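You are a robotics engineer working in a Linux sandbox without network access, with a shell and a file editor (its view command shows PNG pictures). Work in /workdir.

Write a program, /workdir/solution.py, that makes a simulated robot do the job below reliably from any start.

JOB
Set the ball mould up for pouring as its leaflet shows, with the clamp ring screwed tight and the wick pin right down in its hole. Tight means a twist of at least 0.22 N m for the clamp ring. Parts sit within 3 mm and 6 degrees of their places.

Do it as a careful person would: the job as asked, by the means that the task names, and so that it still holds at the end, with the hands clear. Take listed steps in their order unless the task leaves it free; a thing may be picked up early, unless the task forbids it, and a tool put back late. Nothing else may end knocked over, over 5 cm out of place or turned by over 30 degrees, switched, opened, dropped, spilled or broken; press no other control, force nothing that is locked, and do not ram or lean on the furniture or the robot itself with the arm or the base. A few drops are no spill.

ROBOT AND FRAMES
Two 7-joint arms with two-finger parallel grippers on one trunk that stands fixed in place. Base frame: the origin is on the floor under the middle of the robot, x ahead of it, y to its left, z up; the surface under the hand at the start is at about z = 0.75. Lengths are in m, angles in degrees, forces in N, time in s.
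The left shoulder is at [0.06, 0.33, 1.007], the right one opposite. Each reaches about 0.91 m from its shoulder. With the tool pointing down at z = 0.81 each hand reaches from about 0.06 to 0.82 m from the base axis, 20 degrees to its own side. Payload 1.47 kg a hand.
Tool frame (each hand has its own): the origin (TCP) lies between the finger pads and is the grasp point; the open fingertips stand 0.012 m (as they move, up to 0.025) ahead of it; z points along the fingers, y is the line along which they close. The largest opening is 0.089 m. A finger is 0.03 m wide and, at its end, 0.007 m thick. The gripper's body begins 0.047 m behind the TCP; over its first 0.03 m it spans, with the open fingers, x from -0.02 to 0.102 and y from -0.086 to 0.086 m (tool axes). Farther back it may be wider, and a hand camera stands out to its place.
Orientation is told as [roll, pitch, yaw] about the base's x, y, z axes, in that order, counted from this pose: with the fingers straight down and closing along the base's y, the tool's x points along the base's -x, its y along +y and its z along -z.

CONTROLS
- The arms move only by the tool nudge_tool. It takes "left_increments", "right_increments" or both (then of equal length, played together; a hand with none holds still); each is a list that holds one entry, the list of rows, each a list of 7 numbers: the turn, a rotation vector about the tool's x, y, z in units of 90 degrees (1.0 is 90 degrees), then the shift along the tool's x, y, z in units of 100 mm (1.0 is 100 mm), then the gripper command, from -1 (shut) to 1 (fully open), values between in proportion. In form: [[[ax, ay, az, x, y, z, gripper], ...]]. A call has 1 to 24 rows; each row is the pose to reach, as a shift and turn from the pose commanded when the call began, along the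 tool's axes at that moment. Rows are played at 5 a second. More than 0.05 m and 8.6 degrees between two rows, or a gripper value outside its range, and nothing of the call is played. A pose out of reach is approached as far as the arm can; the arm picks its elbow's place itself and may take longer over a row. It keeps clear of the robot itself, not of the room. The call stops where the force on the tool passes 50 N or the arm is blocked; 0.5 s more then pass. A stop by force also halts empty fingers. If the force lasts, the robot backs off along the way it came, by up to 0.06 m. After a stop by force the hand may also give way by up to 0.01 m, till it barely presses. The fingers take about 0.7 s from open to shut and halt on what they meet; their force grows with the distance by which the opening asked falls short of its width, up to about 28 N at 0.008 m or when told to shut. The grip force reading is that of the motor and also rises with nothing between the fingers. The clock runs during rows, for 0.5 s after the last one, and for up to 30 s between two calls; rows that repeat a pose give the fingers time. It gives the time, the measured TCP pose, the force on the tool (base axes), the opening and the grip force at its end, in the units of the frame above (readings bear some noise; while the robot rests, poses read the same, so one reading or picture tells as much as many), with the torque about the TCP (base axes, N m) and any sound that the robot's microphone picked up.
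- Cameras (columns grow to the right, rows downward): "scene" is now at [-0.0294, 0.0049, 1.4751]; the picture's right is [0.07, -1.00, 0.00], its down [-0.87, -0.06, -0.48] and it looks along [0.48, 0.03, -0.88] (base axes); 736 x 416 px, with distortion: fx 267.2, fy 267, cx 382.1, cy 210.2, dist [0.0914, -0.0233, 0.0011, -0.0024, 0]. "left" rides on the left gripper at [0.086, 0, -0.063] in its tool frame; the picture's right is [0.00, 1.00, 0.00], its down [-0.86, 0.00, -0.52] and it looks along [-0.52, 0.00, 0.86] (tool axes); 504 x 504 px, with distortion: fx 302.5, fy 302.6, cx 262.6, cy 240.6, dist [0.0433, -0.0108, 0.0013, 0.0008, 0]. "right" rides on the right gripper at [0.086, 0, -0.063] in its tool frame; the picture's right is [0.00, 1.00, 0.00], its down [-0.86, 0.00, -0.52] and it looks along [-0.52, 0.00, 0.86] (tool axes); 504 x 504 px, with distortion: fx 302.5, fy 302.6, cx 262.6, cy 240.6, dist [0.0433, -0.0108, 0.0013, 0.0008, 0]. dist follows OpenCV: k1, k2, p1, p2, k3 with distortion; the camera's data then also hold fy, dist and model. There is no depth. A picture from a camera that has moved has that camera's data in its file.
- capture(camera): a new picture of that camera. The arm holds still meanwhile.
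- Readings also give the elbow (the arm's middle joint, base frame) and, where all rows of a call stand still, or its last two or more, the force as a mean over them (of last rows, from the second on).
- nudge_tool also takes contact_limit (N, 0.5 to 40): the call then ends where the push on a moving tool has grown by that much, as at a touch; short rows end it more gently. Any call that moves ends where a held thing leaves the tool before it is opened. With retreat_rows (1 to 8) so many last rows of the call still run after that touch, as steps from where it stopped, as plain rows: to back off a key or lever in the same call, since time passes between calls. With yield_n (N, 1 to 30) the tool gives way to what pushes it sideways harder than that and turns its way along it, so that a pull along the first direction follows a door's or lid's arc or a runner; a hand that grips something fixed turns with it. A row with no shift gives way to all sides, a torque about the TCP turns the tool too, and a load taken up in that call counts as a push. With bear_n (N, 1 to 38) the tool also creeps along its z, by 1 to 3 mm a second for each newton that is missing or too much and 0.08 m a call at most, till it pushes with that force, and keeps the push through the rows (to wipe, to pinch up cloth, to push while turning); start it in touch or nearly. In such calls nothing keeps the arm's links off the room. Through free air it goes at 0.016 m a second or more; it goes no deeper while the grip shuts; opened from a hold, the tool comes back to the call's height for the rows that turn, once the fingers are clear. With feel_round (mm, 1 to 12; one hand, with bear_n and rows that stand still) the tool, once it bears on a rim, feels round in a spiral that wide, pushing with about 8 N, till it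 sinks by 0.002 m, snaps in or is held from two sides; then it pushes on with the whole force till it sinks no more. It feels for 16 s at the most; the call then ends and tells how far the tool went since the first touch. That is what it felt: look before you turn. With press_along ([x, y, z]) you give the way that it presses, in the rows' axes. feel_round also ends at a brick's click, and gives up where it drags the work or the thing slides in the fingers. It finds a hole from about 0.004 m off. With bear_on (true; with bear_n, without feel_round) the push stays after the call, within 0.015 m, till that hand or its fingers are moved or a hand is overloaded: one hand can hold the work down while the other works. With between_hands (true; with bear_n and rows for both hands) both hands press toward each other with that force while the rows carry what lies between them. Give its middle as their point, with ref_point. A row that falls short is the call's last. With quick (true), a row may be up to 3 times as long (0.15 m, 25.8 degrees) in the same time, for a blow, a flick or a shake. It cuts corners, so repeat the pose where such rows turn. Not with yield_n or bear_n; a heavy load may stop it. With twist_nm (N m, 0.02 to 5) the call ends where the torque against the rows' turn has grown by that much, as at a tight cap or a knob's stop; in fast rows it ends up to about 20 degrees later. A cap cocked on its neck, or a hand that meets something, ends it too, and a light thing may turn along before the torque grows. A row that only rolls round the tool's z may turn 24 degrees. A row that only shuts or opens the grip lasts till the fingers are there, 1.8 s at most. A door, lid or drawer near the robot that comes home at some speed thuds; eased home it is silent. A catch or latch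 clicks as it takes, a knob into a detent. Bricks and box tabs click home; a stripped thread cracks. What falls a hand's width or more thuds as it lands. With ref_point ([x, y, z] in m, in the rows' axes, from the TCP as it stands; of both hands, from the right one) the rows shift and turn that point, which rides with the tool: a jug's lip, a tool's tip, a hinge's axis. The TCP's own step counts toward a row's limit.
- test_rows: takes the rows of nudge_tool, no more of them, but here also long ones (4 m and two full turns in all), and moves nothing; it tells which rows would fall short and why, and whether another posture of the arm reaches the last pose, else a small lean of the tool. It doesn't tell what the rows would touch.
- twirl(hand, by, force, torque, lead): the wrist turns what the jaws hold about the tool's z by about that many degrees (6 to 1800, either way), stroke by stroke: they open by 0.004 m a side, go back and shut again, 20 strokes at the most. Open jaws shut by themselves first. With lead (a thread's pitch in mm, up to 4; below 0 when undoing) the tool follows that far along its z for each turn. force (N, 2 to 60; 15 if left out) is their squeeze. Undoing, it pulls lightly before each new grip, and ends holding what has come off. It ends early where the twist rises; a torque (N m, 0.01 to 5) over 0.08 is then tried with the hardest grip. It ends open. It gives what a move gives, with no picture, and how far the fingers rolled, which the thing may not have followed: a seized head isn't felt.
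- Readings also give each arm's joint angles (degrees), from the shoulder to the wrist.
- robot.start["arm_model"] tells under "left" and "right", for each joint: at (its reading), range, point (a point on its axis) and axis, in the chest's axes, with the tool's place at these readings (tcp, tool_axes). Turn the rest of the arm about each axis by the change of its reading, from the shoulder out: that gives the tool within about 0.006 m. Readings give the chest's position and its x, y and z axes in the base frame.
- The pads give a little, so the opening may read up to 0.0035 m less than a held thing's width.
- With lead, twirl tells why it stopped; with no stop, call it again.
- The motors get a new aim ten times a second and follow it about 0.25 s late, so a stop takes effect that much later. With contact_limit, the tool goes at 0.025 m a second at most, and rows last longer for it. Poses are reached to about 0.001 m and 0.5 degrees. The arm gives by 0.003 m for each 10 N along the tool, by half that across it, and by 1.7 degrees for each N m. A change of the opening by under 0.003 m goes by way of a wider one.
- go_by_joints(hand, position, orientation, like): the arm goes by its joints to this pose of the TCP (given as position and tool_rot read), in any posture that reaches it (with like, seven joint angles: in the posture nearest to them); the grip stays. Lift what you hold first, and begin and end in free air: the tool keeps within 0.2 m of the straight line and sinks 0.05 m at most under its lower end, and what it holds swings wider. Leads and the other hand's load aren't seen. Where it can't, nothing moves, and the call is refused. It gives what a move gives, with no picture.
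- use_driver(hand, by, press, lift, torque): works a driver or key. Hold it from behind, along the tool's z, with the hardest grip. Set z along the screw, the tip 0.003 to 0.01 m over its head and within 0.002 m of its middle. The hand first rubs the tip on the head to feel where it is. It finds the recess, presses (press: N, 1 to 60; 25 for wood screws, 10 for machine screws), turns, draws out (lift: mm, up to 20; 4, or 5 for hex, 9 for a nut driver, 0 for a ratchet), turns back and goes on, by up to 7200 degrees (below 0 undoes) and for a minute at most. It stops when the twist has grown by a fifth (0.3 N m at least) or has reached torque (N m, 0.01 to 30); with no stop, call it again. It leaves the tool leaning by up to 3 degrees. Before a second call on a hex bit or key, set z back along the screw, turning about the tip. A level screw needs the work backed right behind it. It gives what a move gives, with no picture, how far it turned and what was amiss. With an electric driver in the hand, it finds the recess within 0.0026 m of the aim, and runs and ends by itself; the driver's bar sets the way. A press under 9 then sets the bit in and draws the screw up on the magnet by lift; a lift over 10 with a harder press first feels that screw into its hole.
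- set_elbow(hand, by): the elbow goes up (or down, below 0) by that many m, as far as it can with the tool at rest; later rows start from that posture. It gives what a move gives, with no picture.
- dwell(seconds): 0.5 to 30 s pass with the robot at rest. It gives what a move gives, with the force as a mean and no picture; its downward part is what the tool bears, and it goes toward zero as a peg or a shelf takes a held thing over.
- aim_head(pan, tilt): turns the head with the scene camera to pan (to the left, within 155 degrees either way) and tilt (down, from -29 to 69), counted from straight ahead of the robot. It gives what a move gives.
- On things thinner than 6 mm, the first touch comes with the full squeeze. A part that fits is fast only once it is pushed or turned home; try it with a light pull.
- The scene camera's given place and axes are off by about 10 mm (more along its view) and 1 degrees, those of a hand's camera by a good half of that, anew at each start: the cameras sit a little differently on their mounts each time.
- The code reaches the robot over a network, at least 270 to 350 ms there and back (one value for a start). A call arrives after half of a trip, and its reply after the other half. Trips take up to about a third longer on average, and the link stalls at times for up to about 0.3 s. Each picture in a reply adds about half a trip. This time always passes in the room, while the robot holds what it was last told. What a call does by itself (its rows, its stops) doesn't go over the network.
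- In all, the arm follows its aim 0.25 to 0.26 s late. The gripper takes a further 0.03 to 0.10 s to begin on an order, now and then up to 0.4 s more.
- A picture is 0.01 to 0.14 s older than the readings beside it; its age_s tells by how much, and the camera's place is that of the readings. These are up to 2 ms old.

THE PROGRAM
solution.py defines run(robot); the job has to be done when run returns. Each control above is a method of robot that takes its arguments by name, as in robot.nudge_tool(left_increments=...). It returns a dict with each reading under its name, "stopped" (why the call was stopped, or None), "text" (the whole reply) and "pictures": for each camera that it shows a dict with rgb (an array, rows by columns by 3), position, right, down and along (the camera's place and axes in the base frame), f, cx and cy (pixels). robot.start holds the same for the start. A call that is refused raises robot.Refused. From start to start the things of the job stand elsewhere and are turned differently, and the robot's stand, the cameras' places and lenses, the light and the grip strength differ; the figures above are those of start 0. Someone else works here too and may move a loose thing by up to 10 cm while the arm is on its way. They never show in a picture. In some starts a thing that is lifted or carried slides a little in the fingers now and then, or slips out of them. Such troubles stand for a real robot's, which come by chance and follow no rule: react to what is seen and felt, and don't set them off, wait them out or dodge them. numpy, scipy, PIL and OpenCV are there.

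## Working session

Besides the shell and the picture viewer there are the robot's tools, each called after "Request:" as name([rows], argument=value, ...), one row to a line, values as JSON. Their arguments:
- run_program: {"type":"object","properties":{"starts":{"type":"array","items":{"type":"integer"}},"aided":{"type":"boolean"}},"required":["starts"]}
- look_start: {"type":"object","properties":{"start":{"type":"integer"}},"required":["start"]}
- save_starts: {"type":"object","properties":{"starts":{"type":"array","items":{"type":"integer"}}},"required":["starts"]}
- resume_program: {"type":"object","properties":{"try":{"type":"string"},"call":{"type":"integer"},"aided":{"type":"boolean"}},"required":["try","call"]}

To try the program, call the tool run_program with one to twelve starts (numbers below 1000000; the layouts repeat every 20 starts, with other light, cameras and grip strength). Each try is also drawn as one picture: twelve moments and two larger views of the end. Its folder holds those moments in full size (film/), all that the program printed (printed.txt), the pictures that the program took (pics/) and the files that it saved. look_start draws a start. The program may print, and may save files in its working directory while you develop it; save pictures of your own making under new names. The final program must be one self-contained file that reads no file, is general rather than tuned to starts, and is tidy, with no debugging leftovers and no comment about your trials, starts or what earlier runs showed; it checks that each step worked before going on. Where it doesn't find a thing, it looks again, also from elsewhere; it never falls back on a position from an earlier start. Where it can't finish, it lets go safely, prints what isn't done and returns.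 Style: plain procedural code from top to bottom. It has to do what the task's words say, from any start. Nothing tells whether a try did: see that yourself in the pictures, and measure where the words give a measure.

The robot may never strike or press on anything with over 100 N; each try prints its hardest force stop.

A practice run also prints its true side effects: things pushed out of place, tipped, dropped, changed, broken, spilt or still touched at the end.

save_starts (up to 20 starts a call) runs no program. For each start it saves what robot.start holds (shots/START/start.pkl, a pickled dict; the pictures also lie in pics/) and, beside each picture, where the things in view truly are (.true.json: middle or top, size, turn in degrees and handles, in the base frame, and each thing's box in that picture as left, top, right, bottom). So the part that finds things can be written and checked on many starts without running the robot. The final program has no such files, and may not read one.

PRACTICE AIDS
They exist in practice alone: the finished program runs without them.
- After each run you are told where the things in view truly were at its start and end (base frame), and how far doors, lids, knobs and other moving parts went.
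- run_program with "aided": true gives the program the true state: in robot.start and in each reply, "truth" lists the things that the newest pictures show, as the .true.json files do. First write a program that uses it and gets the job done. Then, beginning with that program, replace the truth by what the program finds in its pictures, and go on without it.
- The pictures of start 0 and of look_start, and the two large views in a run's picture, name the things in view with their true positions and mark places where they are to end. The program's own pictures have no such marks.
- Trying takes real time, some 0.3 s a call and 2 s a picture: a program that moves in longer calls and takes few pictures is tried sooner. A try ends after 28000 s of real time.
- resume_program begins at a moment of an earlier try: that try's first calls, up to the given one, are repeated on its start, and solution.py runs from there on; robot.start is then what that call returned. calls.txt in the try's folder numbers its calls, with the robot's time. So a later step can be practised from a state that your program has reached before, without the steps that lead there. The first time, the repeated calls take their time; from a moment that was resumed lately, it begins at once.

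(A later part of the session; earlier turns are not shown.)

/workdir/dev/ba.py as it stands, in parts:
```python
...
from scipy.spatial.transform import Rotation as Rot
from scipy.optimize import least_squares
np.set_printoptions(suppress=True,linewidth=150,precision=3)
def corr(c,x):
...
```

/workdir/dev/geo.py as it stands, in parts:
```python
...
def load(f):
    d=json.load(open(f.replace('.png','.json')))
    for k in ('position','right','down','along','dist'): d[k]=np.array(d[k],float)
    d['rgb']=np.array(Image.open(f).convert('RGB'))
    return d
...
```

View /workdir/v/a.png

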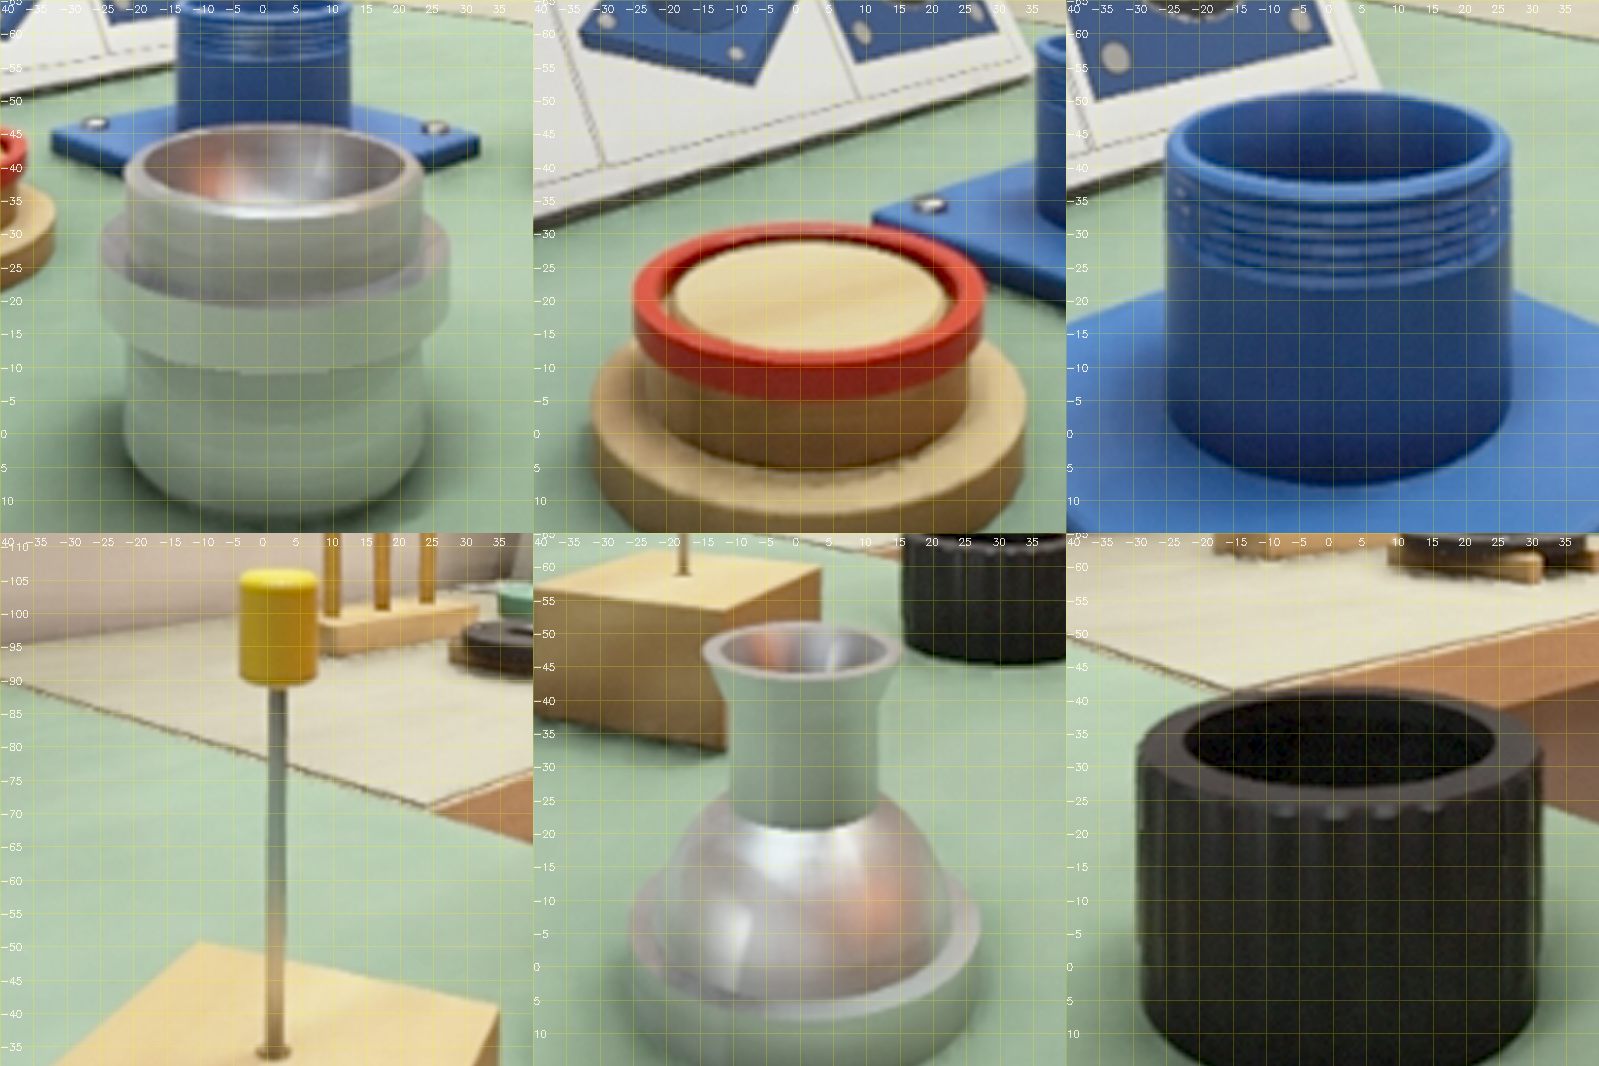

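View /workdir/v/b.png

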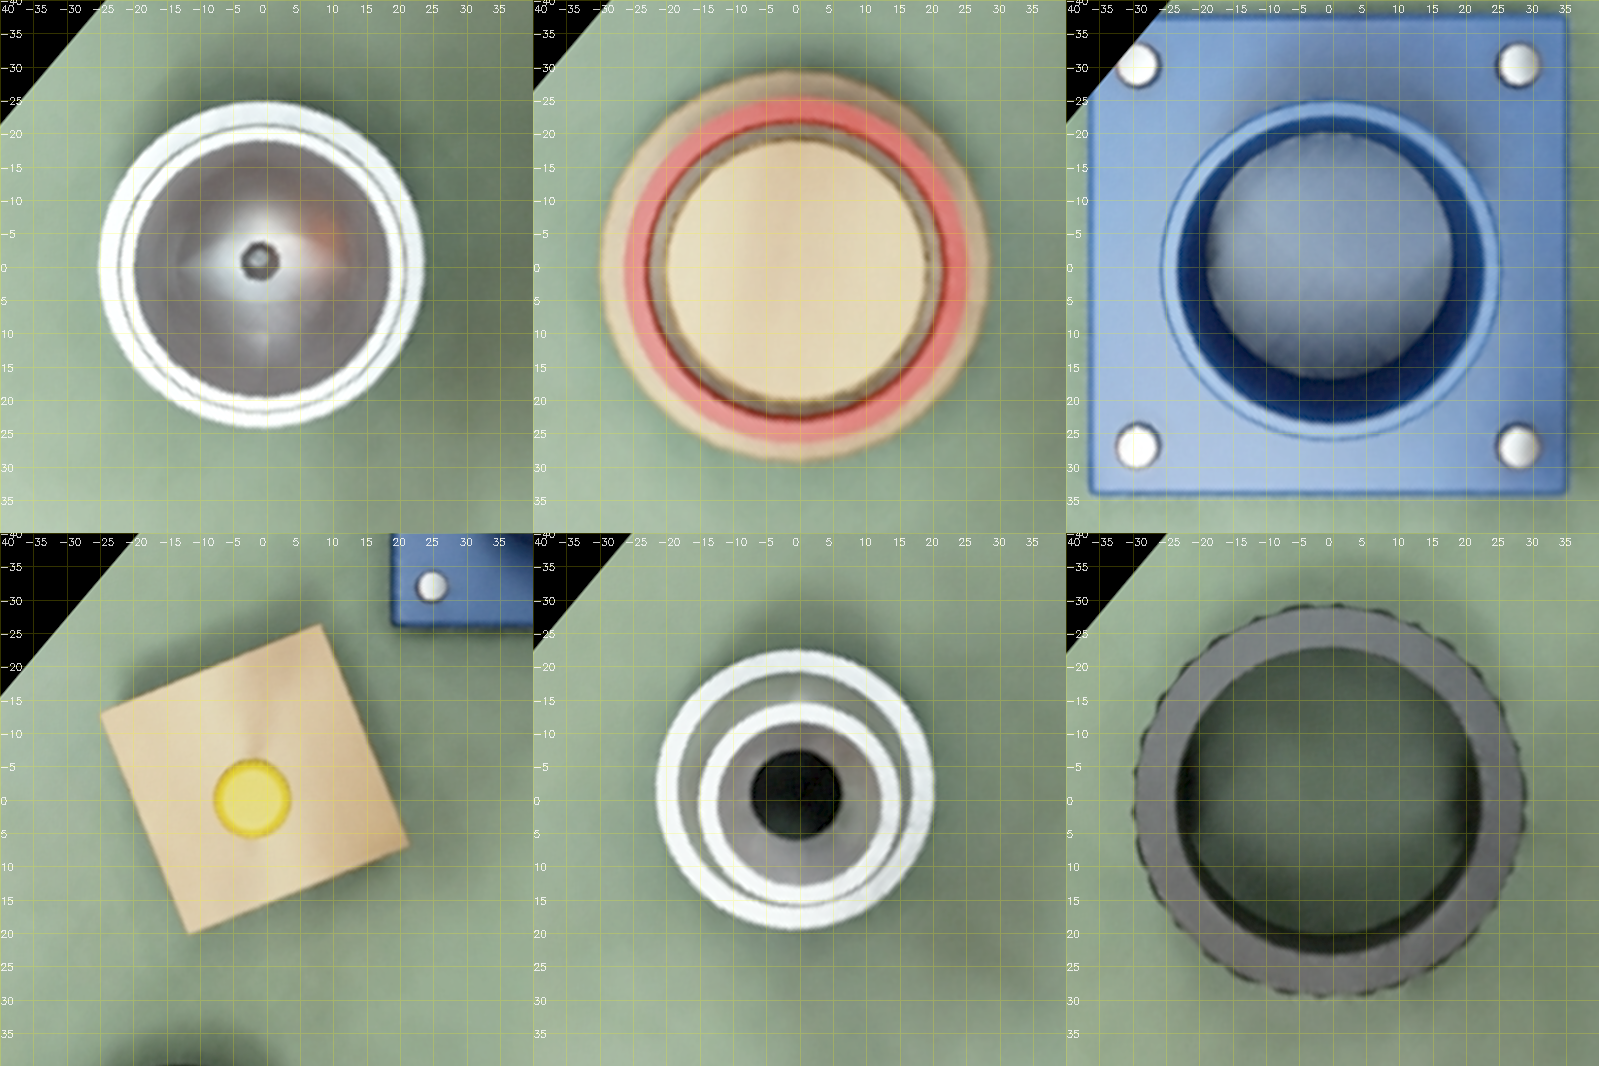

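```bash
cd /workdir/dev; cat > vis.py <<'EOF'
import math
import cv2
import numpy as np
from scipy.spatial.transform import Rotation as Rot

TABLE = 0.75
UP = np.array([0.0, 0.0, 1.0])
DOWN_POSE = np.diag([-1.0, 1.0, -1.0])

SHAPES = {
    'stand': dict(
        body=[(0, 0), (45, 0), (45, 6), (26, 6), (26, 45), (23, 45), (23, 6), (0, 6)],
        rims=[(23.2, 44.8), (25.8, 44.8), (26, 6)],
        walls=[(26, 8, 26, 42)]),
    'lower': dict(
        body=[(0, 0), (20.5, 0), (22.3, 2), (22.3, 20), (26, 20), (26, 30), (22.2, 30), (22.2, 41),
              (19.7, 41), (17, 31), (10, 24), (0, 21)],
        rims=[(19.7, 41), (22, 40.7), (26, 30), (22.2, 30), (26, 20), (22.3, 2), (3, 21.5)],
        walls=[(26, 21, 26, 29), (22.3, 3, 22.3, 19), (22.2, 31, 22.2, 40)]),
    'seal': dict(
        body=[(22.7, 0), (26, 0), (26, 5), (22.7, 5)],
        rims=[(26, 5), (22.7, 5), (26, 0), (22.7, 0)],
        walls=[(26, 1, 26, 4)]),
    'upper': dict(
        body=[(0, 0), (26, 0), (26, 8), (22, 8), (20.5, 15), (16.5, 22), (11.2, 26), (11.2, 41), (15, 48),
              (12.5, 48), (7, 40), (7, 20), (0, 20)],
        rims=[(15, 48), (12.5, 48), (26, 8), (22, 8), (26, 0), (11.2, 26), (7, 40)],
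        walls=[(26, 1, 26, 7), (11.2, 27, 11.2, 40), (11.6, 42, 14.5, 47)]),
    'ring': dict(
        body=[(26.5, 0), (30, 0), (30, 35), (23, 35), (23, 32), (26.5, 32)],
        rims=[(23, 35), (30, 35), (30, 0), (26.5, 0)],
        walls=[(30, 2, 30, 33)]),
    'pin': dict(
        body=[(0, 0), (1.5, 0), (1.5, 82), (6, 82), (6, 98), (0, 98)],
        rims=[(5.7, 97.7), (6, 82.3)],
        walls=[(6, 84, 6, 96), (1.5, 2, 1.5, 80)]),
    'rest': dict(
        body=[(0, 0), (32, 0), (32, 8), (24, 8), (24, 18), (20, 18), (20, 22), (0, 22)],
        rims=[(32, 8), (32, 0), (19.8, 21.5)], walls=[]),
    'block': dict(body=[(0, 0), (28, 0), (28, 34), (0, 34)], rims=[], walls=[]),
}
PLATE, PLATE_TOP, BOLT_AT, BOLT_R, BOLT_TOP = 45.0, 6.0, 36.0, 4.0, 7.0
CELL = 0.25


def unit(v):
    return v / np.maximum(np.linalg.norm(v, axis=-1, keepdims=True), 1e-12)


def turn(vec):
    return Rot.from_rotvec(vec).as_matrix()


def solid(name):
    shape = SHAPES[name]
    if 'raster' not in shape:
        img = np.zeros((480, 240), np.uint8)
        outline = np.array(shape['body'], float) / CELL + [0, 20]
        cv2.fillPoly(img, [np.round(outline).astype(np.int32)], 1)
        shape['raster'] = cv2.erode(img, np.ones((5, 5), np.uint8), borderType=cv2.BORDER_REPLICATE) > 0
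    return shape['raster']


def camera(pic, mount=np.zeros(6)):
    u, _, vt = np.linalg.svd(np.stack([pic['right'], pic['down'], pic['along']], 1))
    axes = u @ vt
    return dict(pic=pic, at=np.asarray(pic['position']) + axes @ mount[:3], axes=axes @ turn(mount[3:]))


def project(cam, points):
    pic = cam['pic']
    q = (np.asarray(points) - cam['at']) @ cam['axes']
    depth = np.maximum(q[..., 2], 1e-3)
    x, y = np.clip(q[..., 0] / depth, -1.9, 1.9), np.clip(q[..., 1] / depth, -1.9, 1.9)
    k1, k2, p1, p2, k3 = pic.get('dist', np.zeros(5))
    r2 = np.minimum(x * x + y * y, 3.0)
    k = 1 + r2 * (k1 + r2 * (k2 + r2 * k3))
    xd = x * k + 2 * p1 * x * y + p2 * (r2 + 2 * x * x)
    yd = y * k + p1 * (r2 + 2 * y * y) + 2 * p2 * x * y
    return np.stack([pic['f'] * xd + pic['cx'], pic.get('fy', pic['f']) * yd + pic['cy']], -1)


def sample(img, px):
    flat = px.reshape(-1, 2).astype(np.float32)
    count = len(flat)
    flat = np.concatenate([flat, np.zeros((-count % 500 + 500, 2), np.float32)]).reshape(-1, 500, 2)
    out = cv2.remap(img, flat, None, cv2.INTER_LINEAR)
    return out.reshape((-1,) + img.shape[2:])[:count].reshape(px.shape[:-1] + img.shape[2:])


def slopes(pic):
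    if 'slopes' not in pic:
        img = cv2.GaussianBlur(pic['rgb'].astype(np.float32), (0, 0), 0.6)
        level = np.sqrt(cv2.GaussianBlur(img.mean(2), (0, 0), 5) / 100 + 0.1)[..., None]
        pic['slopes'] = [cv2.Scharr(img, -1, *d) / 32 / level for d in ((1, 0), (0, 1))]
    return pic['slopes']


def contrast(pic, px, normal):
    gx, gy = slopes(pic)
    return np.linalg.norm(sample(gx, px) * normal[..., :1] + sample(gy, px) * normal[..., 1:], axis=-1)


def circle(r, z, count, x=0.0, y=0.0):
    a = np.arange(count) * 2 * np.pi / count
    return (np.stack([x + r * np.cos(a), y + r * np.sin(a), z + 0 * a], 1),
            np.stack([-np.sin(a), np.cos(a), 0 * a], 1))


def outline(thing, eye):
    """points and tangents in the thing's own frame"""
    shape = SHAPES[thing['name']]
    eye = (eye - thing['at']) @ thing['axes'] * 1000
    pieces = [circle(r, z, int(12 + 2.2 * r)) for r, z in shape['rims']]
    far, heading = math.hypot(eye[0], eye[1]), math.atan2(eye[1], eye[0])
    for r0, z0, r1, z1 in shape['walls']:
        s = (r1 - r0) / (z1 - z0)
        z = np.linspace(z0, z1, int(2 + (z1 - z0) / 1.5))
        r = r0 + s * (z - z0)
        c = (r + s * (eye[2] - z)) / max(far, 1e-6)
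        z, r, c = z[abs(c) < 0.9], r[abs(c) < 0.9], c[abs(c) < 0.9]
        a = np.r_[heading + np.arccos(c), heading - np.arccos(c)]
        z, r = np.r_[z, z], np.r_[r, r]
        pieces.append((np.stack([r * np.cos(a), r * np.sin(a), z], 1),
                       np.stack([s * np.cos(a), s * np.sin(a), 1 + 0 * a], 1)))
    if thing['name'] == 'stand':
        t = np.linspace(-0.93, 0.93, 24) * PLATE
        for k in range(4):
            quarter = turn(UP * k * np.pi / 2)
            near = (eye @ quarter)[0] > PLATE + 0.35 * eye[2]
            for z in (PLATE_TOP, 0.0) if near else (PLATE_TOP,):
                pieces.append((np.stack([PLATE + 0 * t, t, z + 0 * t], 1) @ quarter.T, np.tile(quarter[:, 1], (24, 1))))
            pieces.append(circle(BOLT_R, BOLT_TOP, 14, *(quarter @ [BOLT_AT, BOLT_AT, 0])[:2]))
    ids = np.concatenate([np.full(len(p), k) for k, (p, _) in enumerate(pieces)])
    return np.concatenate([p for p, _ in pieces]) / 1000, np.concatenate([t for _, t in pieces]), ids


def hidden(points, eye, things):
    path = points[:, None] + unit(eye - points)[:, None] * np.r_[1:12:0.7, 12:110:1.5][:, None] / 1000
    out = np.zeros(len(points), bool)
    for thing in things:
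        q = (path - thing['at']) @ thing['axes'] * (1000 / CELL)
        col = np.minimum(np.hypot(q[..., 0], q[..., 1]) + 0.5, 239).astype(int)
        row = np.clip(q[..., 2] + 20.5, 0, 479).astype(int)
        out |= solid(thing['name'])[row, col].any(1)
    return out


def behind_fingers(cam, points):
    pic = cam['pic']
    if 'tool' not in pic:
        return np.zeros(points.shape[:-1], bool)
    at, axes, width = pic['tool']
    eye, q = (cam['at'] - at) @ axes, (points - at) @ axes
    tip = 0.026 - 0.012 * (width / 0.089) ** 2
    out = np.zeros(points.shape[:-1], bool)
    for half, inner, outer, front in ((0.0165, width / 2 - 0.001, width / 2 + 0.011, tip),
                                      (0.018, width / 2 - 0.001, width / 2 + 0.03, tip - 0.02),
                                      (0.025, 0.0, 0.09, -0.04)):
        for side in (1, -1):
            way = (q - eye) * [1, side, 1] + 1e-9
            a = (np.array([-half, inner, -0.1]) - eye * [1, side, 1]) / way
            b = (np.array([half, outer, front]) - eye * [1, side, 1]) / way
            enter, leave = np.minimum(a, b).max(-1), np.maximum(a, b).min(-1)
            out |= (enter < leave) & (enter < 1) & (leave > 0)
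    return out


def in_view(cam, points):
    px = project(cam, points)
    rows, cols = cam['pic']['rgb'].shape[:2]
    inside = (px > 4).all(-1) & (px[..., 0] < cols - 5) & (px[..., 1] < rows - 5)
    return inside & ((points - cam['at']) @ cam['axes'][:, 2] > 0.02) & ~behind_fingers(cam, points)


def visible_edges(cam, thing, others=()):
    own, tangent, ids = outline(thing, cam['at'])
    points = thing['at'] + own @ thing['axes'].T
    keep = in_view(cam, points) & ~hidden(points, cam['at'], [thing, *others])
    own, points, tangent = own[keep], points[keep], tangent[keep] @ thing['axes'].T
    px = project(cam, points)
    along = unit(project(cam, points + tangent * 1e-4) - px)
    return own, px, np.stack([-along[:, 1], along[:, 0]], 1), ids[keep]


def snap(pic, px, normal, reach):
    steps = np.arange(-reach - 0.25, reach + 0.3, 0.25)
    c = contrast(pic, px[:, None] + normal[:, None] * steps[:, None], normal[:, None])
    mid = c[:, 1:-1]
    peak = (mid >= c[:, :-2]) & (mid > c[:, 2:])
    merit = peak * mid / (mid + 8) * np.exp(-0.5 * (steps[1:-1] / (0.8 * reach)) ** 2)
    k, i = merit.argmax(1), np.arange(len(px))
    close = np.exp(-0.5 * ((steps - steps[k + 1][:, None]) / 0.6) ** 2) * np.maximum(c - 0.7 * mid[i, k][:, None], 0)
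    shift = (close * steps).sum(1) / (close.sum(1) + 1e-9)
    weight = (merit[i, k] > 0) * np.clip((mid[i, k] - 2.5) / 10, 0, 1)
    return px + normal * shift[:, None], weight


def thing_at(name, at, axes=np.eye(3)):
    return dict(name=name, at=np.array(at, float), axes=axes)
EOF
cat > g1.py <<'EOF'
# free-geometry fit
import pickle,glob,sys
import vis
from vis import *
from geo import load
from lib0 import rot_of
from PIL import Image
np.set_printoptions(suppress=True,linewidth=170,precision=2)
M=pickle.load(open('mounts.pkl','rb'))
def tool_of(pic):
    c=camera(pic); N=np.array([[0,1,0],[-.8552,0,-.5182],[-.5182,0,.8552]]).T
    R=c['axes']@N.T; return (c['at']-R@[0.086,0,-0.063],R,0.089)
pics={'left':[load(f) for f in sorted(glob.glob('../runs/003_start0/pics/*left.png'))],'right':[]}
for L in pickle.load(open('../runs/005_start0/log.pkl','rb'))['log'][1:]: pics[L['hand']].append(L['pic'])
for h in pics:
    for p in pics[h]: p['tool']=tool_of(p)
mount={h:M[0,h].copy() for h in pics}
things=[thing_at('stand',[0.46,0.01,0.75]),thing_at('lower',[0.351,0.107,0.75]),thing_at('seal',[0.456,0.119,0.768]),thing_at('rest',[0.456,0.119,0.75]),thing_at('upper',[0.269,-0.016,0.75]),thing_at('ring',[0.359,-0.183,0.75]),thing_at('pin',[0.377,-0.073,0.758])]
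block=thing_at('block',[0.378,-0.074,0.75])
off={}
for it in range(14):
    reach=2.5 if it<3 else 1.25
    free=it>=5
    obs=[]
    for h in pics:
        for p in pics[h]:
            cam=camera(p,mount[h])
            for ti,t in enumerate(things):
                if np.linalg.norm(cam['at']-t['at'])>0.27: continue
                own,px,n,ids=visible_edges(cam,t,[o for o in things if o is not t]+[block])
                if len(own)<20: continue
                tg,w=snap(p,px,n,reach); obs.append((h,p,ti,own,n,tg,w,ids))
    idx={}
    def I(k,m):
        if k not in idx: idx[k]=np.arange(m)+sum(len(v) for v in idx.values())
        return idx[k]
    rows=[]
    for h,p,ti,own,n,tg,w,ids in obs:
        t=things[ti]; cam=camera(p,mount[h]); P=t['at']+own@t['axes'].T
        f=lambda c,P:((project(c,P)-tg)*n).sum(1)
        r=f(cam,P); J={}
        for k in range(6): J[I(h,6)[k]]=(f(camera(p,mount[h]+np.eye(6)[k]*1e-5),P)-r)/1e-5
        for k in range(3):
            J[I(ti,6)[k]]=(f(cam,P+np.eye(3)[k]*1e-5)-r)/1e-5*(k<2 or not free)
            if t['name']=='pin' and k<2 or t['name']=='stand' and k==2: J[I(ti,6)[3+k]]=(f(cam,P+np.cross(np.eye(3)[k]*1e-5,P-t['at']))-r)/1e-5
        if free:
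            S=SHAPES[t['name']]; nr=len(S['rims']); nw=len(S['walls'])
            rad=unit((P-t['at'])*[1,1,0]); dr=(f(cam,P+rad*1e-5)-r)/1e-5; dz=(f(cam,P+UP*1e-5)-r)/1e-5
            for k in range(nr+nw):
                J[I((ti,k),2)[0]]=dr*(ids==k); J[I((ti,k),2)[1]]=dz*(ids==k)*(k<nr)
            if t['name']=='stand':
                mx=abs(own[:,:2]).max(1); pl=(ids>=nr+nw)&(mx>0.043); bo=(ids>=nr+nw)&~pl
                d=np.sign(own)*(abs(own)>=mx[:,None]-1e-9)*[1,1,0]
                q=I('pl',5); J[q[0]]=(f(cam,P+d@t['axes'].T*1e-5)-r)/1e-5*pl; J[q[1]]=dz*pl*(own[:,2]>0.001)
                sg=np.sign(own)*[1,1,0]; J[q[2]]=(f(cam,P+sg@t['axes'].T*1e-5)-r)/1e-5*bo
                J[q[3]]=(f(cam,P+unit((own-sg*vis.BOLT_AT/1e3)*[1,1,0])@t['axes'].T*1e-5)-r)/1e-5*bo; J[q[4]]=dz*bo
        rows.append((r,w/(1+(r/(0.4*reach))**2),J))
    N=sum(len(v) for v in idx.values()); H=np.eye(N)*1e5; g=np.zeros(N)
    for r,w,J in rows:
        k=np.array(list(J)); A=np.stack(list(J.values()),1); H[np.ix_(k,k)]+=A.T@(A*w[:,None]); g[k]+=A.T@(w*r)
    x=-np.linalg.solve(H,g)
    for k,v in idx.items():
        if k in mount: mount[k]+=x[v]
        elif k=='pl':
            for nme,dv in zip(('PLATE','PLATE_TOP','BOLT_AT','BOLT_R','BOLT_TOP'),x[v]): setattr(vis,nme,getattr(vis,nme)+dv*1e3)
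        elif isinstance(k,int): things[k]['at']+=x[v][:3]; things[k]['axes']=turn(x[v][3:])@things[k]['axes']
        else:
            S=SHAPES[things[k[0]]['name']]; nr=len(S['rims'])
            if k[1]<nr: S['rims'][k[1]]=tuple(np.array(S['rims'][k[1]])+x[v]*1e3)
            else: S['walls'][k[1]-nr]=tuple(np.array(S['walls'][k[1]-nr])+np.array([1,0,1,0])*x[v][0]*1e3)
    if it==4:
        for t in things: print(t['name'],t['at']*1e3)
        for t,z in zip(things,(0.75,0.75,0.768,0.75,0.75,0.75,0.758)): t['at'][2]=z
    print(it,np.median(np.concatenate([abs(r[w>0.3]) for r,w,J in rows])),[np.r_[m[:3]*1e3,np.degrees(m[3:])] for m in mount.values()])
for ti,t in enumerate(things):
    print(t['name'],t['at']*1e3); S=SHAPES[t['name']]
    for k,e in enumerate(S['rims']+S['walls']):
        w=np.concatenate([o[6][o[7]==k] for o in obs if o[2]==ti]); r=np.concatenate([rw[0][o[7]==k] for o,rw in zip(obs,rows) if o[2]==ti])
        print('   ',np.array(e),len(w),'w %.2f'%w.mean(),'rms %.2f'%np.sqrt((w*r*r).sum()/w.sum()))
print(vis.PLATE,vis.PLATE_TOP,vis.BOLT_AT,vis.BOLT_R,vis.BOLT_TOP)
EOF
time python3 g1.py
```

```text
0 0.6634756932728014 [array([ 7.73, -3.89, -9.7 , -0.11, -0.27, -0.08]), array([-2.32,  0.45, -5.33, -0.13,  0.04,  0.1 ])]
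1 0.6105582717567387 [array([ 7.93, -3.79, -9.84, -0.12, -0.29, -0.1 ]), array([-2.59,  0.38, -5.65, -0.13,  0.07,  0.08])]
2 0.5104871877439523 [array([ 7.99, -3.76, -9.92, -0.14, -0.29, -0.1 ]), array([-2.61,  0.32, -5.82, -0.13,  0.07,  0.06])]
3 0.3199325339873058 [array([ 7.95, -3.8 , -9.94, -0.16, -0.28, -0.09]), array([-2.65,  0.31, -5.85, -0.14,  0.07,  0.04])]
stand [460.12   9.86 750.56]
lower [350.39 107.24 750.25]
seal [455.41 118.82 767.98]
rest [455.5  118.79 749.95]
upper [269.15 -16.28 750.18]
ring [ 358.87 -183.4   750.11]
pin [377.1  -74.03 758.41]
4 0.31697647744326757 [array([ 7.92, -3.82, -9.95, -0.17, -0.27, -0.09]), array([-2.67,  0.3 , -5.89, -0.14,  0.07,  0.04])]
5 0.31393347295674034 [array([ 7.91, -3.88, -9.83, -0.18, -0.27, -0.09]), array([-2.63,  0.17, -5.79, -0.16,  0.06,  0.04])]
6 0.2834684713776865 [array([ 7.88, -3.92, -9.74, -0.18, -0.27, -0.09]), array([-2.6 ,  0.01, -5.72, -0.19,  0.05,  0.05])]
7 0.2780079224129964 [array([ 7.83, -3.98, -9.68, -0.19, -0.27, -0.09]), array([-2.57, -0.16, -5.64, -0.21,  0.04,  0.05])]
8 0.26892847123190683 [array([ 7.77, -4.03, -9.64, -0.18, -0.27, -0.08]), array([-2.55, -0.33, -5.6 , -0.22,  0.03,  0.05])]
9 0.2564102623190327 [array([ 7.69, -4.08, -9.61, -0.18, -0.26, -0.08]), array([-2.53, -0.49, -5.56, -0.24,  0.02,  0.06])]
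10 0.24664613109706637 [array([ 7.62, -4.11, -9.59, -0.17, -0.26, -0.07]), array([-2.52, -0.64, -5.54, -0.25,  0.01,  0.08])]
11 0.23824036824458653 [array([ 7.54, -4.16, -9.59, -0.17, -0.25, -0.07]), array([-2.53, -0.78, -5.52, -0.26,  0.01,  0.1 ])]
12 0.2309375041300659 [array([ 7.48, -4.18, -9.59, -0.17, -0.25, -0.07]), array([-2.53, -0.9 , -5.5 , -0.26,  0.  ,  0.11])]
13 0.22429721608350425 [array([ 7.44, -4.2 , -9.6 , -0.16, -0.24, -0.06]), array([-2.53, -1.  , -5.48, -0.27,  0.  ,  0.13])]
stand [459.55   9.74 750.  ]
    [22.93 44.94] 1408 w 0.94 rms 0.41
    [25.07 43.76] 930 w 0.83 rms 0.48
    [25.78  8.  ] 687 w 0.84 rms 0.40
    [25.69  8.   25.69 42.  ] 1028 w 0.83 rms 0.54
lower [350.04 106.87 750.  ]
    [19.31 40.59] 532 w 0.95 rms 0.38
    [22.13 39.82] 447 w 0.74 rms 0.55
    [26.09 29.77] 553 w 0.90 rms 0.40
    [22.04 29.79] 251 w 0.79 rms 0.51
    [25.97 21.65] 324 w 0.82 rms 0.54
    [21.78  1.53] 192 w 0.72 rms 0.40
    [ 3.23 21.28] 175 w 0.85 rms 0.35
    [25.91 21.   25.91 29.  ] 137 w 0.84 rms 0.55
    [21.84  3.   21.84 19.  ] 0 w nan rms nan
    [22.13 31.   22.13 40.  ] 138 w 0.74 rms 0.66
seal [455.04 118.5  768.  ]
    [25.95  4.71] 1137 w 0.95 rms 0.40
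    [22.59  4.31] 989 w 0.93 rms 0.45
    [25.89 -0.12] 493 w 0.76 rms 0.45
    [22.73 -1.4 ] 384 w 0.72 rms 0.65
    [25.88  1.   25.88  4.  ] 124 w 0.97 rms 0.39
rest [455.07 118.43 750.  ]
    [31.72  7.26] 859 w 0.89 rms 0.43
    [31.87 -0.22] 442 w 0.82 rms 0.44
    [19.68 21.35] 706 w 0.90 rms 0.45
upper [268.79 -16.43 750.  ]
    [15.09 47.54] 278 w 0.93 rms 0.40
    [12.32 47.54] 235 w 0.98 rms 0.34
    [26.17  8.42] 508 w 0.92 rms 0.33
    [22.21  8.39] 384 w 0.93 rms 0.37
    [26.11 -0.69] 293 w 0.63 rms 0.54
    [11.4  25.33] 123 w 0.69 rms 0.40
    [ 7.52 39.31] 121 w 0.54 rms 0.80
    [26.04  1.   26.04  7.  ] 96 w 0.90 rms 0.47
    [11.2 27.  11.2 40. ] 65 w 0.69 rms 0.57
    [11.83 42.   14.73 47.  ] 30 w 0.93 rms 0.57
ring [ 358.22 -183.25  750.  ]
    [23.06 34.83] 620 w 0.95 rms 0.35
    [29.21 34.72] 760 w 0.92 rms 0.56
    [29.2  -0.26] 81 w 0.99 rms 0.32
    [26.36  1.07] 238 w 0.59 rms 0.42
    [29.71  2.   29.71 33.  ] 396 w 0.94 rms 0.47
pin [377.35 -74.35 758.  ]
    [ 5.78 96.71] 192 w 0.79 rms 0.54
    [ 5.78 82.67] 176 w 0.96 rms 0.44
    [ 5.81 84.    5.81 96.  ] 257 w 0.97 rms 0.38
    [ 1.4  2.   1.4 80. ] 877 w 0.95 rms 0.34
44.5986941847614 7.128594496840591 35.5949239353498 3.7244439067954493 7.390925283265882/workdir/dev/g1.py:79: RuntimeWarning: Mean of empty slice.
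  print('   ',np.array(e),len(w),'w %.2f'%w.mean(),'rms %.2f'%np.sqrt((w*r*r).sum()/w.sum()))
numpy/_core/_methods.py:144: RuntimeWarning: invalid value encountered in scalar divide
  ret = ret.dtype.type(ret / rcount)
/workdir/dev/g1.py:79: RuntimeWarning: invalid value encountered in scalar divide
  print('   ',np.array(e),len(w),'w %.2f'%w.mean(),'rms %.2f'%np.sqrt((w*r*r).sum()/w.sum()))

real	0m45.364s
user	0m44.569s
sys	0m0.646s
```

```bash
cd /workdir/dev; python3 - <<'EOF'
s=open('vis.py').read()
a=s.index('SHAPES = {'); b=s.index('CELL = ')
s=s[:a]+'''SHAPES = {
    'stand': dict(
        body=[(0, 0), (45, 0), (45, 8), (26, 8), (26, 44), (25, 45), (23, 45), (23, 8), (0, 8)],
        rims=[(22.95, 44.9), (25.8, 8)],
        walls=[(25.8, 10, 25.8, 42)]),
    'lower': dict(
        body=[(0, 0), (20.5, 0), (22, 1.5), (22, 22), (26, 22), (26, 30), (22, 30), (22, 40), (21, 41),
              (19.3, 41), (17, 31), (10, 24), (0, 21)],
        rims=[(19.3, 40.7), (22.1, 39.9), (26.05, 29.9), (22.05, 29.9), (26, 21.8), (21.9, 1.5), (3.2, 21.4)],
        walls=[(26, 23, 26, 29), (22, 3, 22, 20), (22, 31, 22, 39)]),
    'seal': dict(
        body=[(22.6, 0), (26, 0), (26, 5), (22.6, 5)],
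        rims=[(25.95, 4.9), (22.6, 4.7), (25.9, 0.1), (22.6, 0)],
        walls=[(25.9, 1, 25.9, 4)]),
    'upper': dict(
        body=[(0, 0), (26, 0), (26, 8.5), (22, 8.5), (20.5, 15), (16.5, 22), (11.2, 26), (11.2, 41), (15, 48),
              (12.3, 48), (7.5, 40), (7.5, 20), (0, 20)],
        rims=[(15.05, 47.7), (12.35, 47.7), (26.1, 8.5), (22.2, 8.5), (26.05, -0.2), (11.3, 25.5)],
        walls=[(26, 1, 26, 7), (11.2, 27, 11.2, 40), (11.8, 42, 14.6, 47)]),
    'ring': dict(
        body=[(26.4, 0), (29.5, 0), (29.5, 35), (23, 35), (23, 32), (26.4, 32)],
        rims=[(23.05, 34.9), (29.25, 34.8), (29.3, 0), (26.4, 0.7)],
        walls=[(29.7, 2, 29.7, 33)]),
    'pin': dict(
        body=[(0, 0), (1.5, 0), (1.5, 82), (6, 82), (6, 98), (0, 98)],
        rims=[(5.8, 96.9), (5.8, 82.7)],
        walls=[(5.85, 84, 5.85, 96), (1.45, 2, 1.45, 80)]),
    'rest': dict(
        body=[(0, 0), (32, 0), (32, 7.5), (24, 7.5), (24, 18), (20, 18), (20, 21.5), (0, 21.5)],
        rims=[(31.75, 7.4), (31.9, 0), (19.7, 21.4)], walls=[]),
    'block': dict(body=[(0, 0), (28, 0), (28, 34), (0, 34)], rims=[], walls=[]),
}
PLATE, PLATE_TOP, BOLT_AT, BOLT_R, BOLT_TOP = 44.7, 7.2, 35.9, 3.8, 8.5
'''+s[b:]
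a=s.index('def snap('); b=s.index('def thing_at')
s=s[:a]+'''def snap(pic, px, normal, reach):
    steps = np.arange(-reach - 0.5, reach + 0.6, 0.5)
    c = contrast(pic, px[:, None] + normal[:, None] * steps[:, None], normal[:, None])
    mid = c[:, 1:-1]
    peak = (mid >= c[:, :-2]) & (mid > c[:, 2:])
    merit = peak * mid / (mid + 8) * np.exp(-0.5 * (steps[1:-1] / (0.8 * reach)) ** 2)
    k, i = merit.argmax(1), np.arange(len(px))
    at = px + normal * steps[k + 1][:, None]
    a, b, c = contrast(pic, at + normal * np.array([-0.8, 0, 0.8])[:, None, None], normal)
    shift = np.clip(0.4 * (c - a) / np.maximum(2 * b - a - c, 1e-3), -0.5, 0.5)
    weight = (merit[i, k] > 0) * np.clip((b - 2.5) / 10, 0, 1)
    return at + normal * shift[:, None], weight


'''+s[b:]+'''

def moved(thing, x, frame=np.eye(3), pivot=0.0):
    spin = turn(frame @ x[3:6])
    arm = thing['axes'][:, 2] * pivot
    return thing_at(thing['name'], thing['at'] + frame @ x[:3] + arm - spin @ arm, spin @ thing['axes'])


def adjust(build, sigma, reaches, x=None):
    sigma = np.asarray(sigma, float)
    x = np.zeros(len(sigma)) if x is None else np.array(x, float)
    free = np.flatnonzero(sigma)
    for reach in reaches:
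        views = build(x)
        edges = [visible_edges(*view) for view in views]
        snaps = [snap(cam['pic'], px, normal, reach) for (cam, *_), (_, px, normal, _) in zip(views, edges)]

        def misses(views):
            return np.concatenate([((project(cam, thing['at'] + own @ thing['axes'].T) - goal) * normal).sum(1)
                                   for (cam, thing, _), (own, _, normal, _), (goal, _) in zip(views, edges, snaps)])

        miss, weight = misses(views), np.concatenate([w for _, w in snaps])
        if len(miss) < 12:
            return x, 0.0
        slope = np.stack([(misses(build(x + np.eye(len(x))[k] * 1e-5)) - miss) / 1e-5 for k in free], 1)
        step = np.zeros(len(free))
        for spread in np.geomspace(reach, 0.35 * reach, 8):
            w = weight / (1 + ((miss + slope @ step) / spread) ** 2)
            step = -np.linalg.solve(slope.T @ (slope * w[:, None]) + np.diag(sigma[free] ** -2.0),
                                    slope.T @ (w * miss) + x[free] / sigma[free] ** 2)
        x[free] += step
    return x, float(np.mean((abs(miss + slope @ step) < 0.7) * np.minimum(3 * weight, 1)))


def edge_scores(thing, cams, shifts, others=()):
    total, count = np.zeros(len(shifts)), 0
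    for cam in cams:
        own, _, normal, _ = visible_edges(cam, thing, others)
        every = 1 + len(own) // 220
        own, normal = own[::every], normal[::every]
        px = project(cam, thing['at'] + own @ thing['axes'].T + shifts[:, None])
        gx, gy = (sample(g, px) for g in slopes(cam['pic']))
        across = ((gx * normal[:, :1] + gy * normal[:, 1:]) ** 2).sum(-1)
        energy = (gx * gx + gy * gy).sum(-1)
        total += ((2 * across - energy) / (energy + 60)).sum(1)
        count += len(own)
    return total / max(count, 30)


def lattice(reach, step, first=(1, 0, 0), second=(0, 1, 0)):
    t = np.arange(-round(reach / step), round(reach / step) + 1) * step
    return (t[:, None, None] * np.array(first) + t[None, :, None] * np.array(second)).reshape(-1, 3)


def locate(thing, cams, reach, others=(), sigma=(0.003, 0.003, 0, 0, 0, 0)):
    shifts = lattice(reach, min(max(reach / 10, 0.0006), 0.0015))
    start = thing_at(thing['name'], thing['at'] + shifts[edge_scores(thing, cams, shifts, others).argmax()], thing['axes'])
    x, support = adjust(lambda x: [(cam, moved(start, x), others) for cam in cams], sigma, (2.5, 1.5, 1.0))
    return moved(start, x), support


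def balanced(pic):
    if 'tint' not in pic:
        img = cv2.GaussianBlur(pic['rgb'].astype(np.float32), (0, 0), 0.8) + 3
        r, g, b = np.moveaxis(img, -1, 0)
        cloth = (g > 1.06 * r) & (g > 1.03 * b) & (g > 35)
        table = np.median(img[cloth], 0) if cloth.sum() > 2000 else np.array([92, 120, 95.0])
        pic['tint'] = (img * np.array([0.77, 1.0, 0.79]) / table).astype(np.float32)
    return pic['tint']


def colour(pic, kind):
    r, g, b = np.moveaxis(balanced(pic), -1, 0)
    if kind == 'blue':
        return (b > 1.3 * r) & (b > 1.08 * g)
    if kind == 'table':
        return (g > 1.12 * r) & (g > 1.1 * b) & (g > 0.25)


def stand_hull(stand):
    corners = [(x, y, z) for x in (-45, 45) for y in (-45, 45) for z in (1, 7)]
    return stand['at'] + np.concatenate([corners, circle(26, 44, 24)[0]]) @ stand['axes'].T / 1000


def calibrate(pics, guess):
    ways = circle(1, 0, 24)[0][:, :2]
    seen = []
    for pic in pics:
        cam = camera(pic)
        count, labels, stats, middles = cv2.connectedComponentsWithStats(colour(pic, 'blue').astype(np.uint8))
        expected = project(cam, stand_hull(thing_at('stand', guess)))
        area = cv2.contourArea(cv2.convexHull(expected.astype(np.float32)))
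        off = np.linalg.norm(middles - expected.mean(0), axis=1)
        fits = (stats[:, 4] > 0.5 * area) & (stats[:, 4] < 1.5 * area) & (off < 0.7 * math.sqrt(area))
        if fits.any():
            blob = np.argwhere(labels == np.where(fits, off, np.inf).argmin())[:, ::-1]
            seen.append((pic, (blob @ ways.T).max(0)))
    if len(seen) < 3:
        return None

    def stand_of(x):
        return thing_at('stand', guess + x[6:9], turn(UP * x[9]))

    def misses(x):
        hull = stand_hull(stand_of(x))
        return np.concatenate([(project(camera(pic, x[:6]), hull) @ ways.T).max(0) - reach for pic, reach in seen]
                              + [x[:9] / sigma[:9]])

    sigma = np.array([0.01, 0.01, 0.01, 0.008, 0.008, 0.008, 0.05, 0.05, 0.001, 1])
    x = min((least_squares(misses, np.eye(10)[9] * yaw, loss='soft_l1', x_scale=sigma) for yaw in (-0.5, 0, 0.5)),
            key=lambda fit: fit.cost).x
    sigma[8] = 0.0003
    x, support = adjust(lambda x: [(camera(pic, x[:6]), stand_of(x), ()) for pic, _ in seen], sigma, (2.5, 1.5, 1.5, 1.0), x)
    return x[:6], stand_of(x), support
'''
s=s.replace("from scipy.spatial","from scipy.optimize import least_squares\nfrom scipy.spatial")
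open('vis.py','w').write(s)
EOF
cat > dbg.py <<'EOF'
from vis import *
from PIL import Image
def overlay(cam,things,size=0.06,out=400,centre=None,others=()):
    c=things[0]['at']+things[0]['axes'][:,2]*0.02 if centre is None else centre
    m=project(cam,c); half=size*cam['pic']['f']/((c-cam['at'])@cam['axes'][:,2]); k=out/(2*half)
    A=np.array([[-k,0,k*(m[0]+half)],[0,-k,k*(m[1]+half)]])
    im=cv2.warpAffine((255*(cam['pic']['rgb']/255.)**0.65).astype(np.uint8),A,(out,out),flags=cv2.INTER_CUBIC)
    for t in things:
        own,px,n,ids=visible_edges(cam,t,[o for o in things if o is not t]+list(others))
        for p in px@A[:,:2].T+A[:,2]: cv2.circle(im,(int(p[0]*16),int(p[1]*16)),14,(255,0,255),-1,cv2.LINE_AA,4)
    return im
def sheet(ims,f,cols=4):
    while len(ims)%cols: ims.append(ims[0]*0)
    Image.fromarray(np.vstack([np.hstack(ims[k:k+cols]) for k in range(0,len(ims),cols)])).save(f)
NOM=np.array([[0,1,0],[-.8552,0,-.5182],[-.5182,0,.8552]]).T
def tool_of(pic,w=0.089):
    c=camera(pic); R=c['axes']@NOM.T; return (c['at']-R@[0.086,0,-0.063],R,w)
EOF
cat > t3.py <<'EOF'
import pickle,time
from dbg import *
np.set_printoptions(suppress=True,linewidth=170,precision=2)
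M=pickle.load(open('mounts.pkl','rb'))
NM={'lower mould half':('lower',0.75),'upper mould half':('upper',0.75),'mould seal':('seal',0.768),'clamp ring':('ring',0.75),'wick pin':('pin',0.758)}
ims=[]
for s in (0,1,6,9):
    d=pickle.load(open(f'../runs/005_start{s}/log.pkl','rb')); T={t['name']:np.array(t['centre']) for t in d['truth']}
    for h in ('left','right'):
        Ls=[L for L in d['log'] if L['hand']==h]
        for L in Ls: L['pic']['tool']=tool_of(L['pic'])
        t0=time.time()
        m,st,sup=calibrate([L['pic'] for L in Ls if L['tag']=='cal'],d['stand']*[1,1,0]+[0,0,0.75])
        print(s,h,m[:3]*1e3,np.degrees(m[3:]),'| sift',M[s,h][:3]*1e3,np.degrees(M[s,h][3:]),st['at']*1e3,'%.2f %.1fs'%(sup,time.time()-t0))
        for L in Ls:
            if L['tag'] in NM:
                n,z=NM[L['tag']]; c=camera(L['pic'],m)
                t,sup=locate(thing_at(n,[T[L['tag']][0]+0.003,T[L['tag']][1]-0.002,z]),[c],0.008)
                print('      ',n,(t['at']-T[L['tag']])[:2]*1e3,'%.2f'%sup,end='')
                if s==9: ims.append(overlay(c,[t]))
        print()
        if s==9: ims.append(overlay(camera(Ls[1]['pic'],m),[st],0.07))
sheet(ims,'../v/a.png')
EOF
python3 t3.py
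```

```text
0 left [  7.59  -2.99 -10.95] [ 0.11 -0.3   0.23] | sift [ 7.44 -4.02 -9.5 ] [-0.09 -0.24 -0.06] [459.33   9.62 750.15] 0.71 1.3s
       lower [-1.35  0.  ] 0.76       lower [-0.97 -0.15] 0.77       seal [-1.47 -0.13] 0.71       seal [-1.19 -0.58] 0.77
0 right [-1.94  1.76 -6.21] [0.19 0.   0.35] | sift [-1.91  0.55 -4.83] [-0.13 -0.    0.12] [460.87  10.23 750.  ] 0.71 1.2s
       pin [-0.13  0.1 ] 0.49       pin [ 0.43 -0.14] 0.79       upper [0.37 0.47] 0.79       upper [1.04 0.2 ] 0.81       ring [0.67 0.58] 0.64       ring [0.33 0.62] 0.89
1 left [  3.42   3.48 -12.66] [ 0.39 -0.36  0.43] | sift [ 2.81  0.89 -9.45] [-0.05 -0.3   0.29] [560.89 -39.99 750.08] 0.69 1.6s
       lower [0.52 0.55] 0.62       lower [1.43 0.35] 0.69       seal [ 0.3  -0.23] 0.66       seal [ 0.75 -0.08] 0.76
1 right [ 1.64  1.97 -9.22] [ 0.52 -0.3   0.05] | sift [ 0.73  1.99 -9.51] [ 0.51 -0.11 -0.02] [559.29 -39.9  750.26] 0.75 1.3s
       pin [-0.43  0.08] 0.35       pin [-0.64  0.78] 0.42       upper [-0.87  0.41] 0.87       upper [-0.63  0.23] 0.90       ring [-0.41  0.12] 0.69       ring [-0.5   0.29] 0.92
6 left [-4.55  3.79 -1.01] [ 0.62 -0.28 -0.52] | sift [-4.96  3.28  0.24] [ 0.36 -0.21 -0.56] [650.74   0.68 750.08] 0.71 1.5s
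       seal [0.1  1.41] 0.68       seal [0.57 1.37] 0.74       upper [-0.51  1.36] 0.74       upper [0.56 1.14] 0.61
6 right [-3.79 -4.42 11.67] [ 0.25 -0.23 -0.29] | sift [-3.66 -6.05 13.9 ] [ 0.05 -0.23 -0.23] [650.02  -0.49 750.12] 0.71 1.4s
       lower [-0.65 -0.88] 0.73       lower [ 0.31 -0.94] 0.68       pin [-0.36  0.67] 0.35       pin [0.82 0.29] 0.43       ring [-1.04 -0.49] 0.74       ring [-0.86 -0.39] 0.84
9 left [-5.    2.37 -0.19] [ 0.67 -0.24 -0.17] | sift [-5.77  1.57  1.46] [ 0.52 -0.05 -0.56] [460.92   9.83 750.25] 0.74 1.5s
       seal [0.92 0.16] 0.68       seal [ 1.36 -0.32] 0.77
9 right [2.99 0.82 8.97] [0.36 0.34 0.25] | sift [ 2.36 -0.5  10.25] [0.02 0.52 0.04] [459.65  10.45 750.06] 0.69 1.5s
       lower [-1.04  0.79] 0.74       lower [-0.35  0.56] 0.70       pin [-0.58  0.72] 0.67       pin [-0.22  0.29] 0.66       upper [-0.49  0.38] 0.74       upper [-0.08  0.24] 0.78       ring [-0.79  0.92] 0.68       ring [-0.45  0.45] 0.87
```

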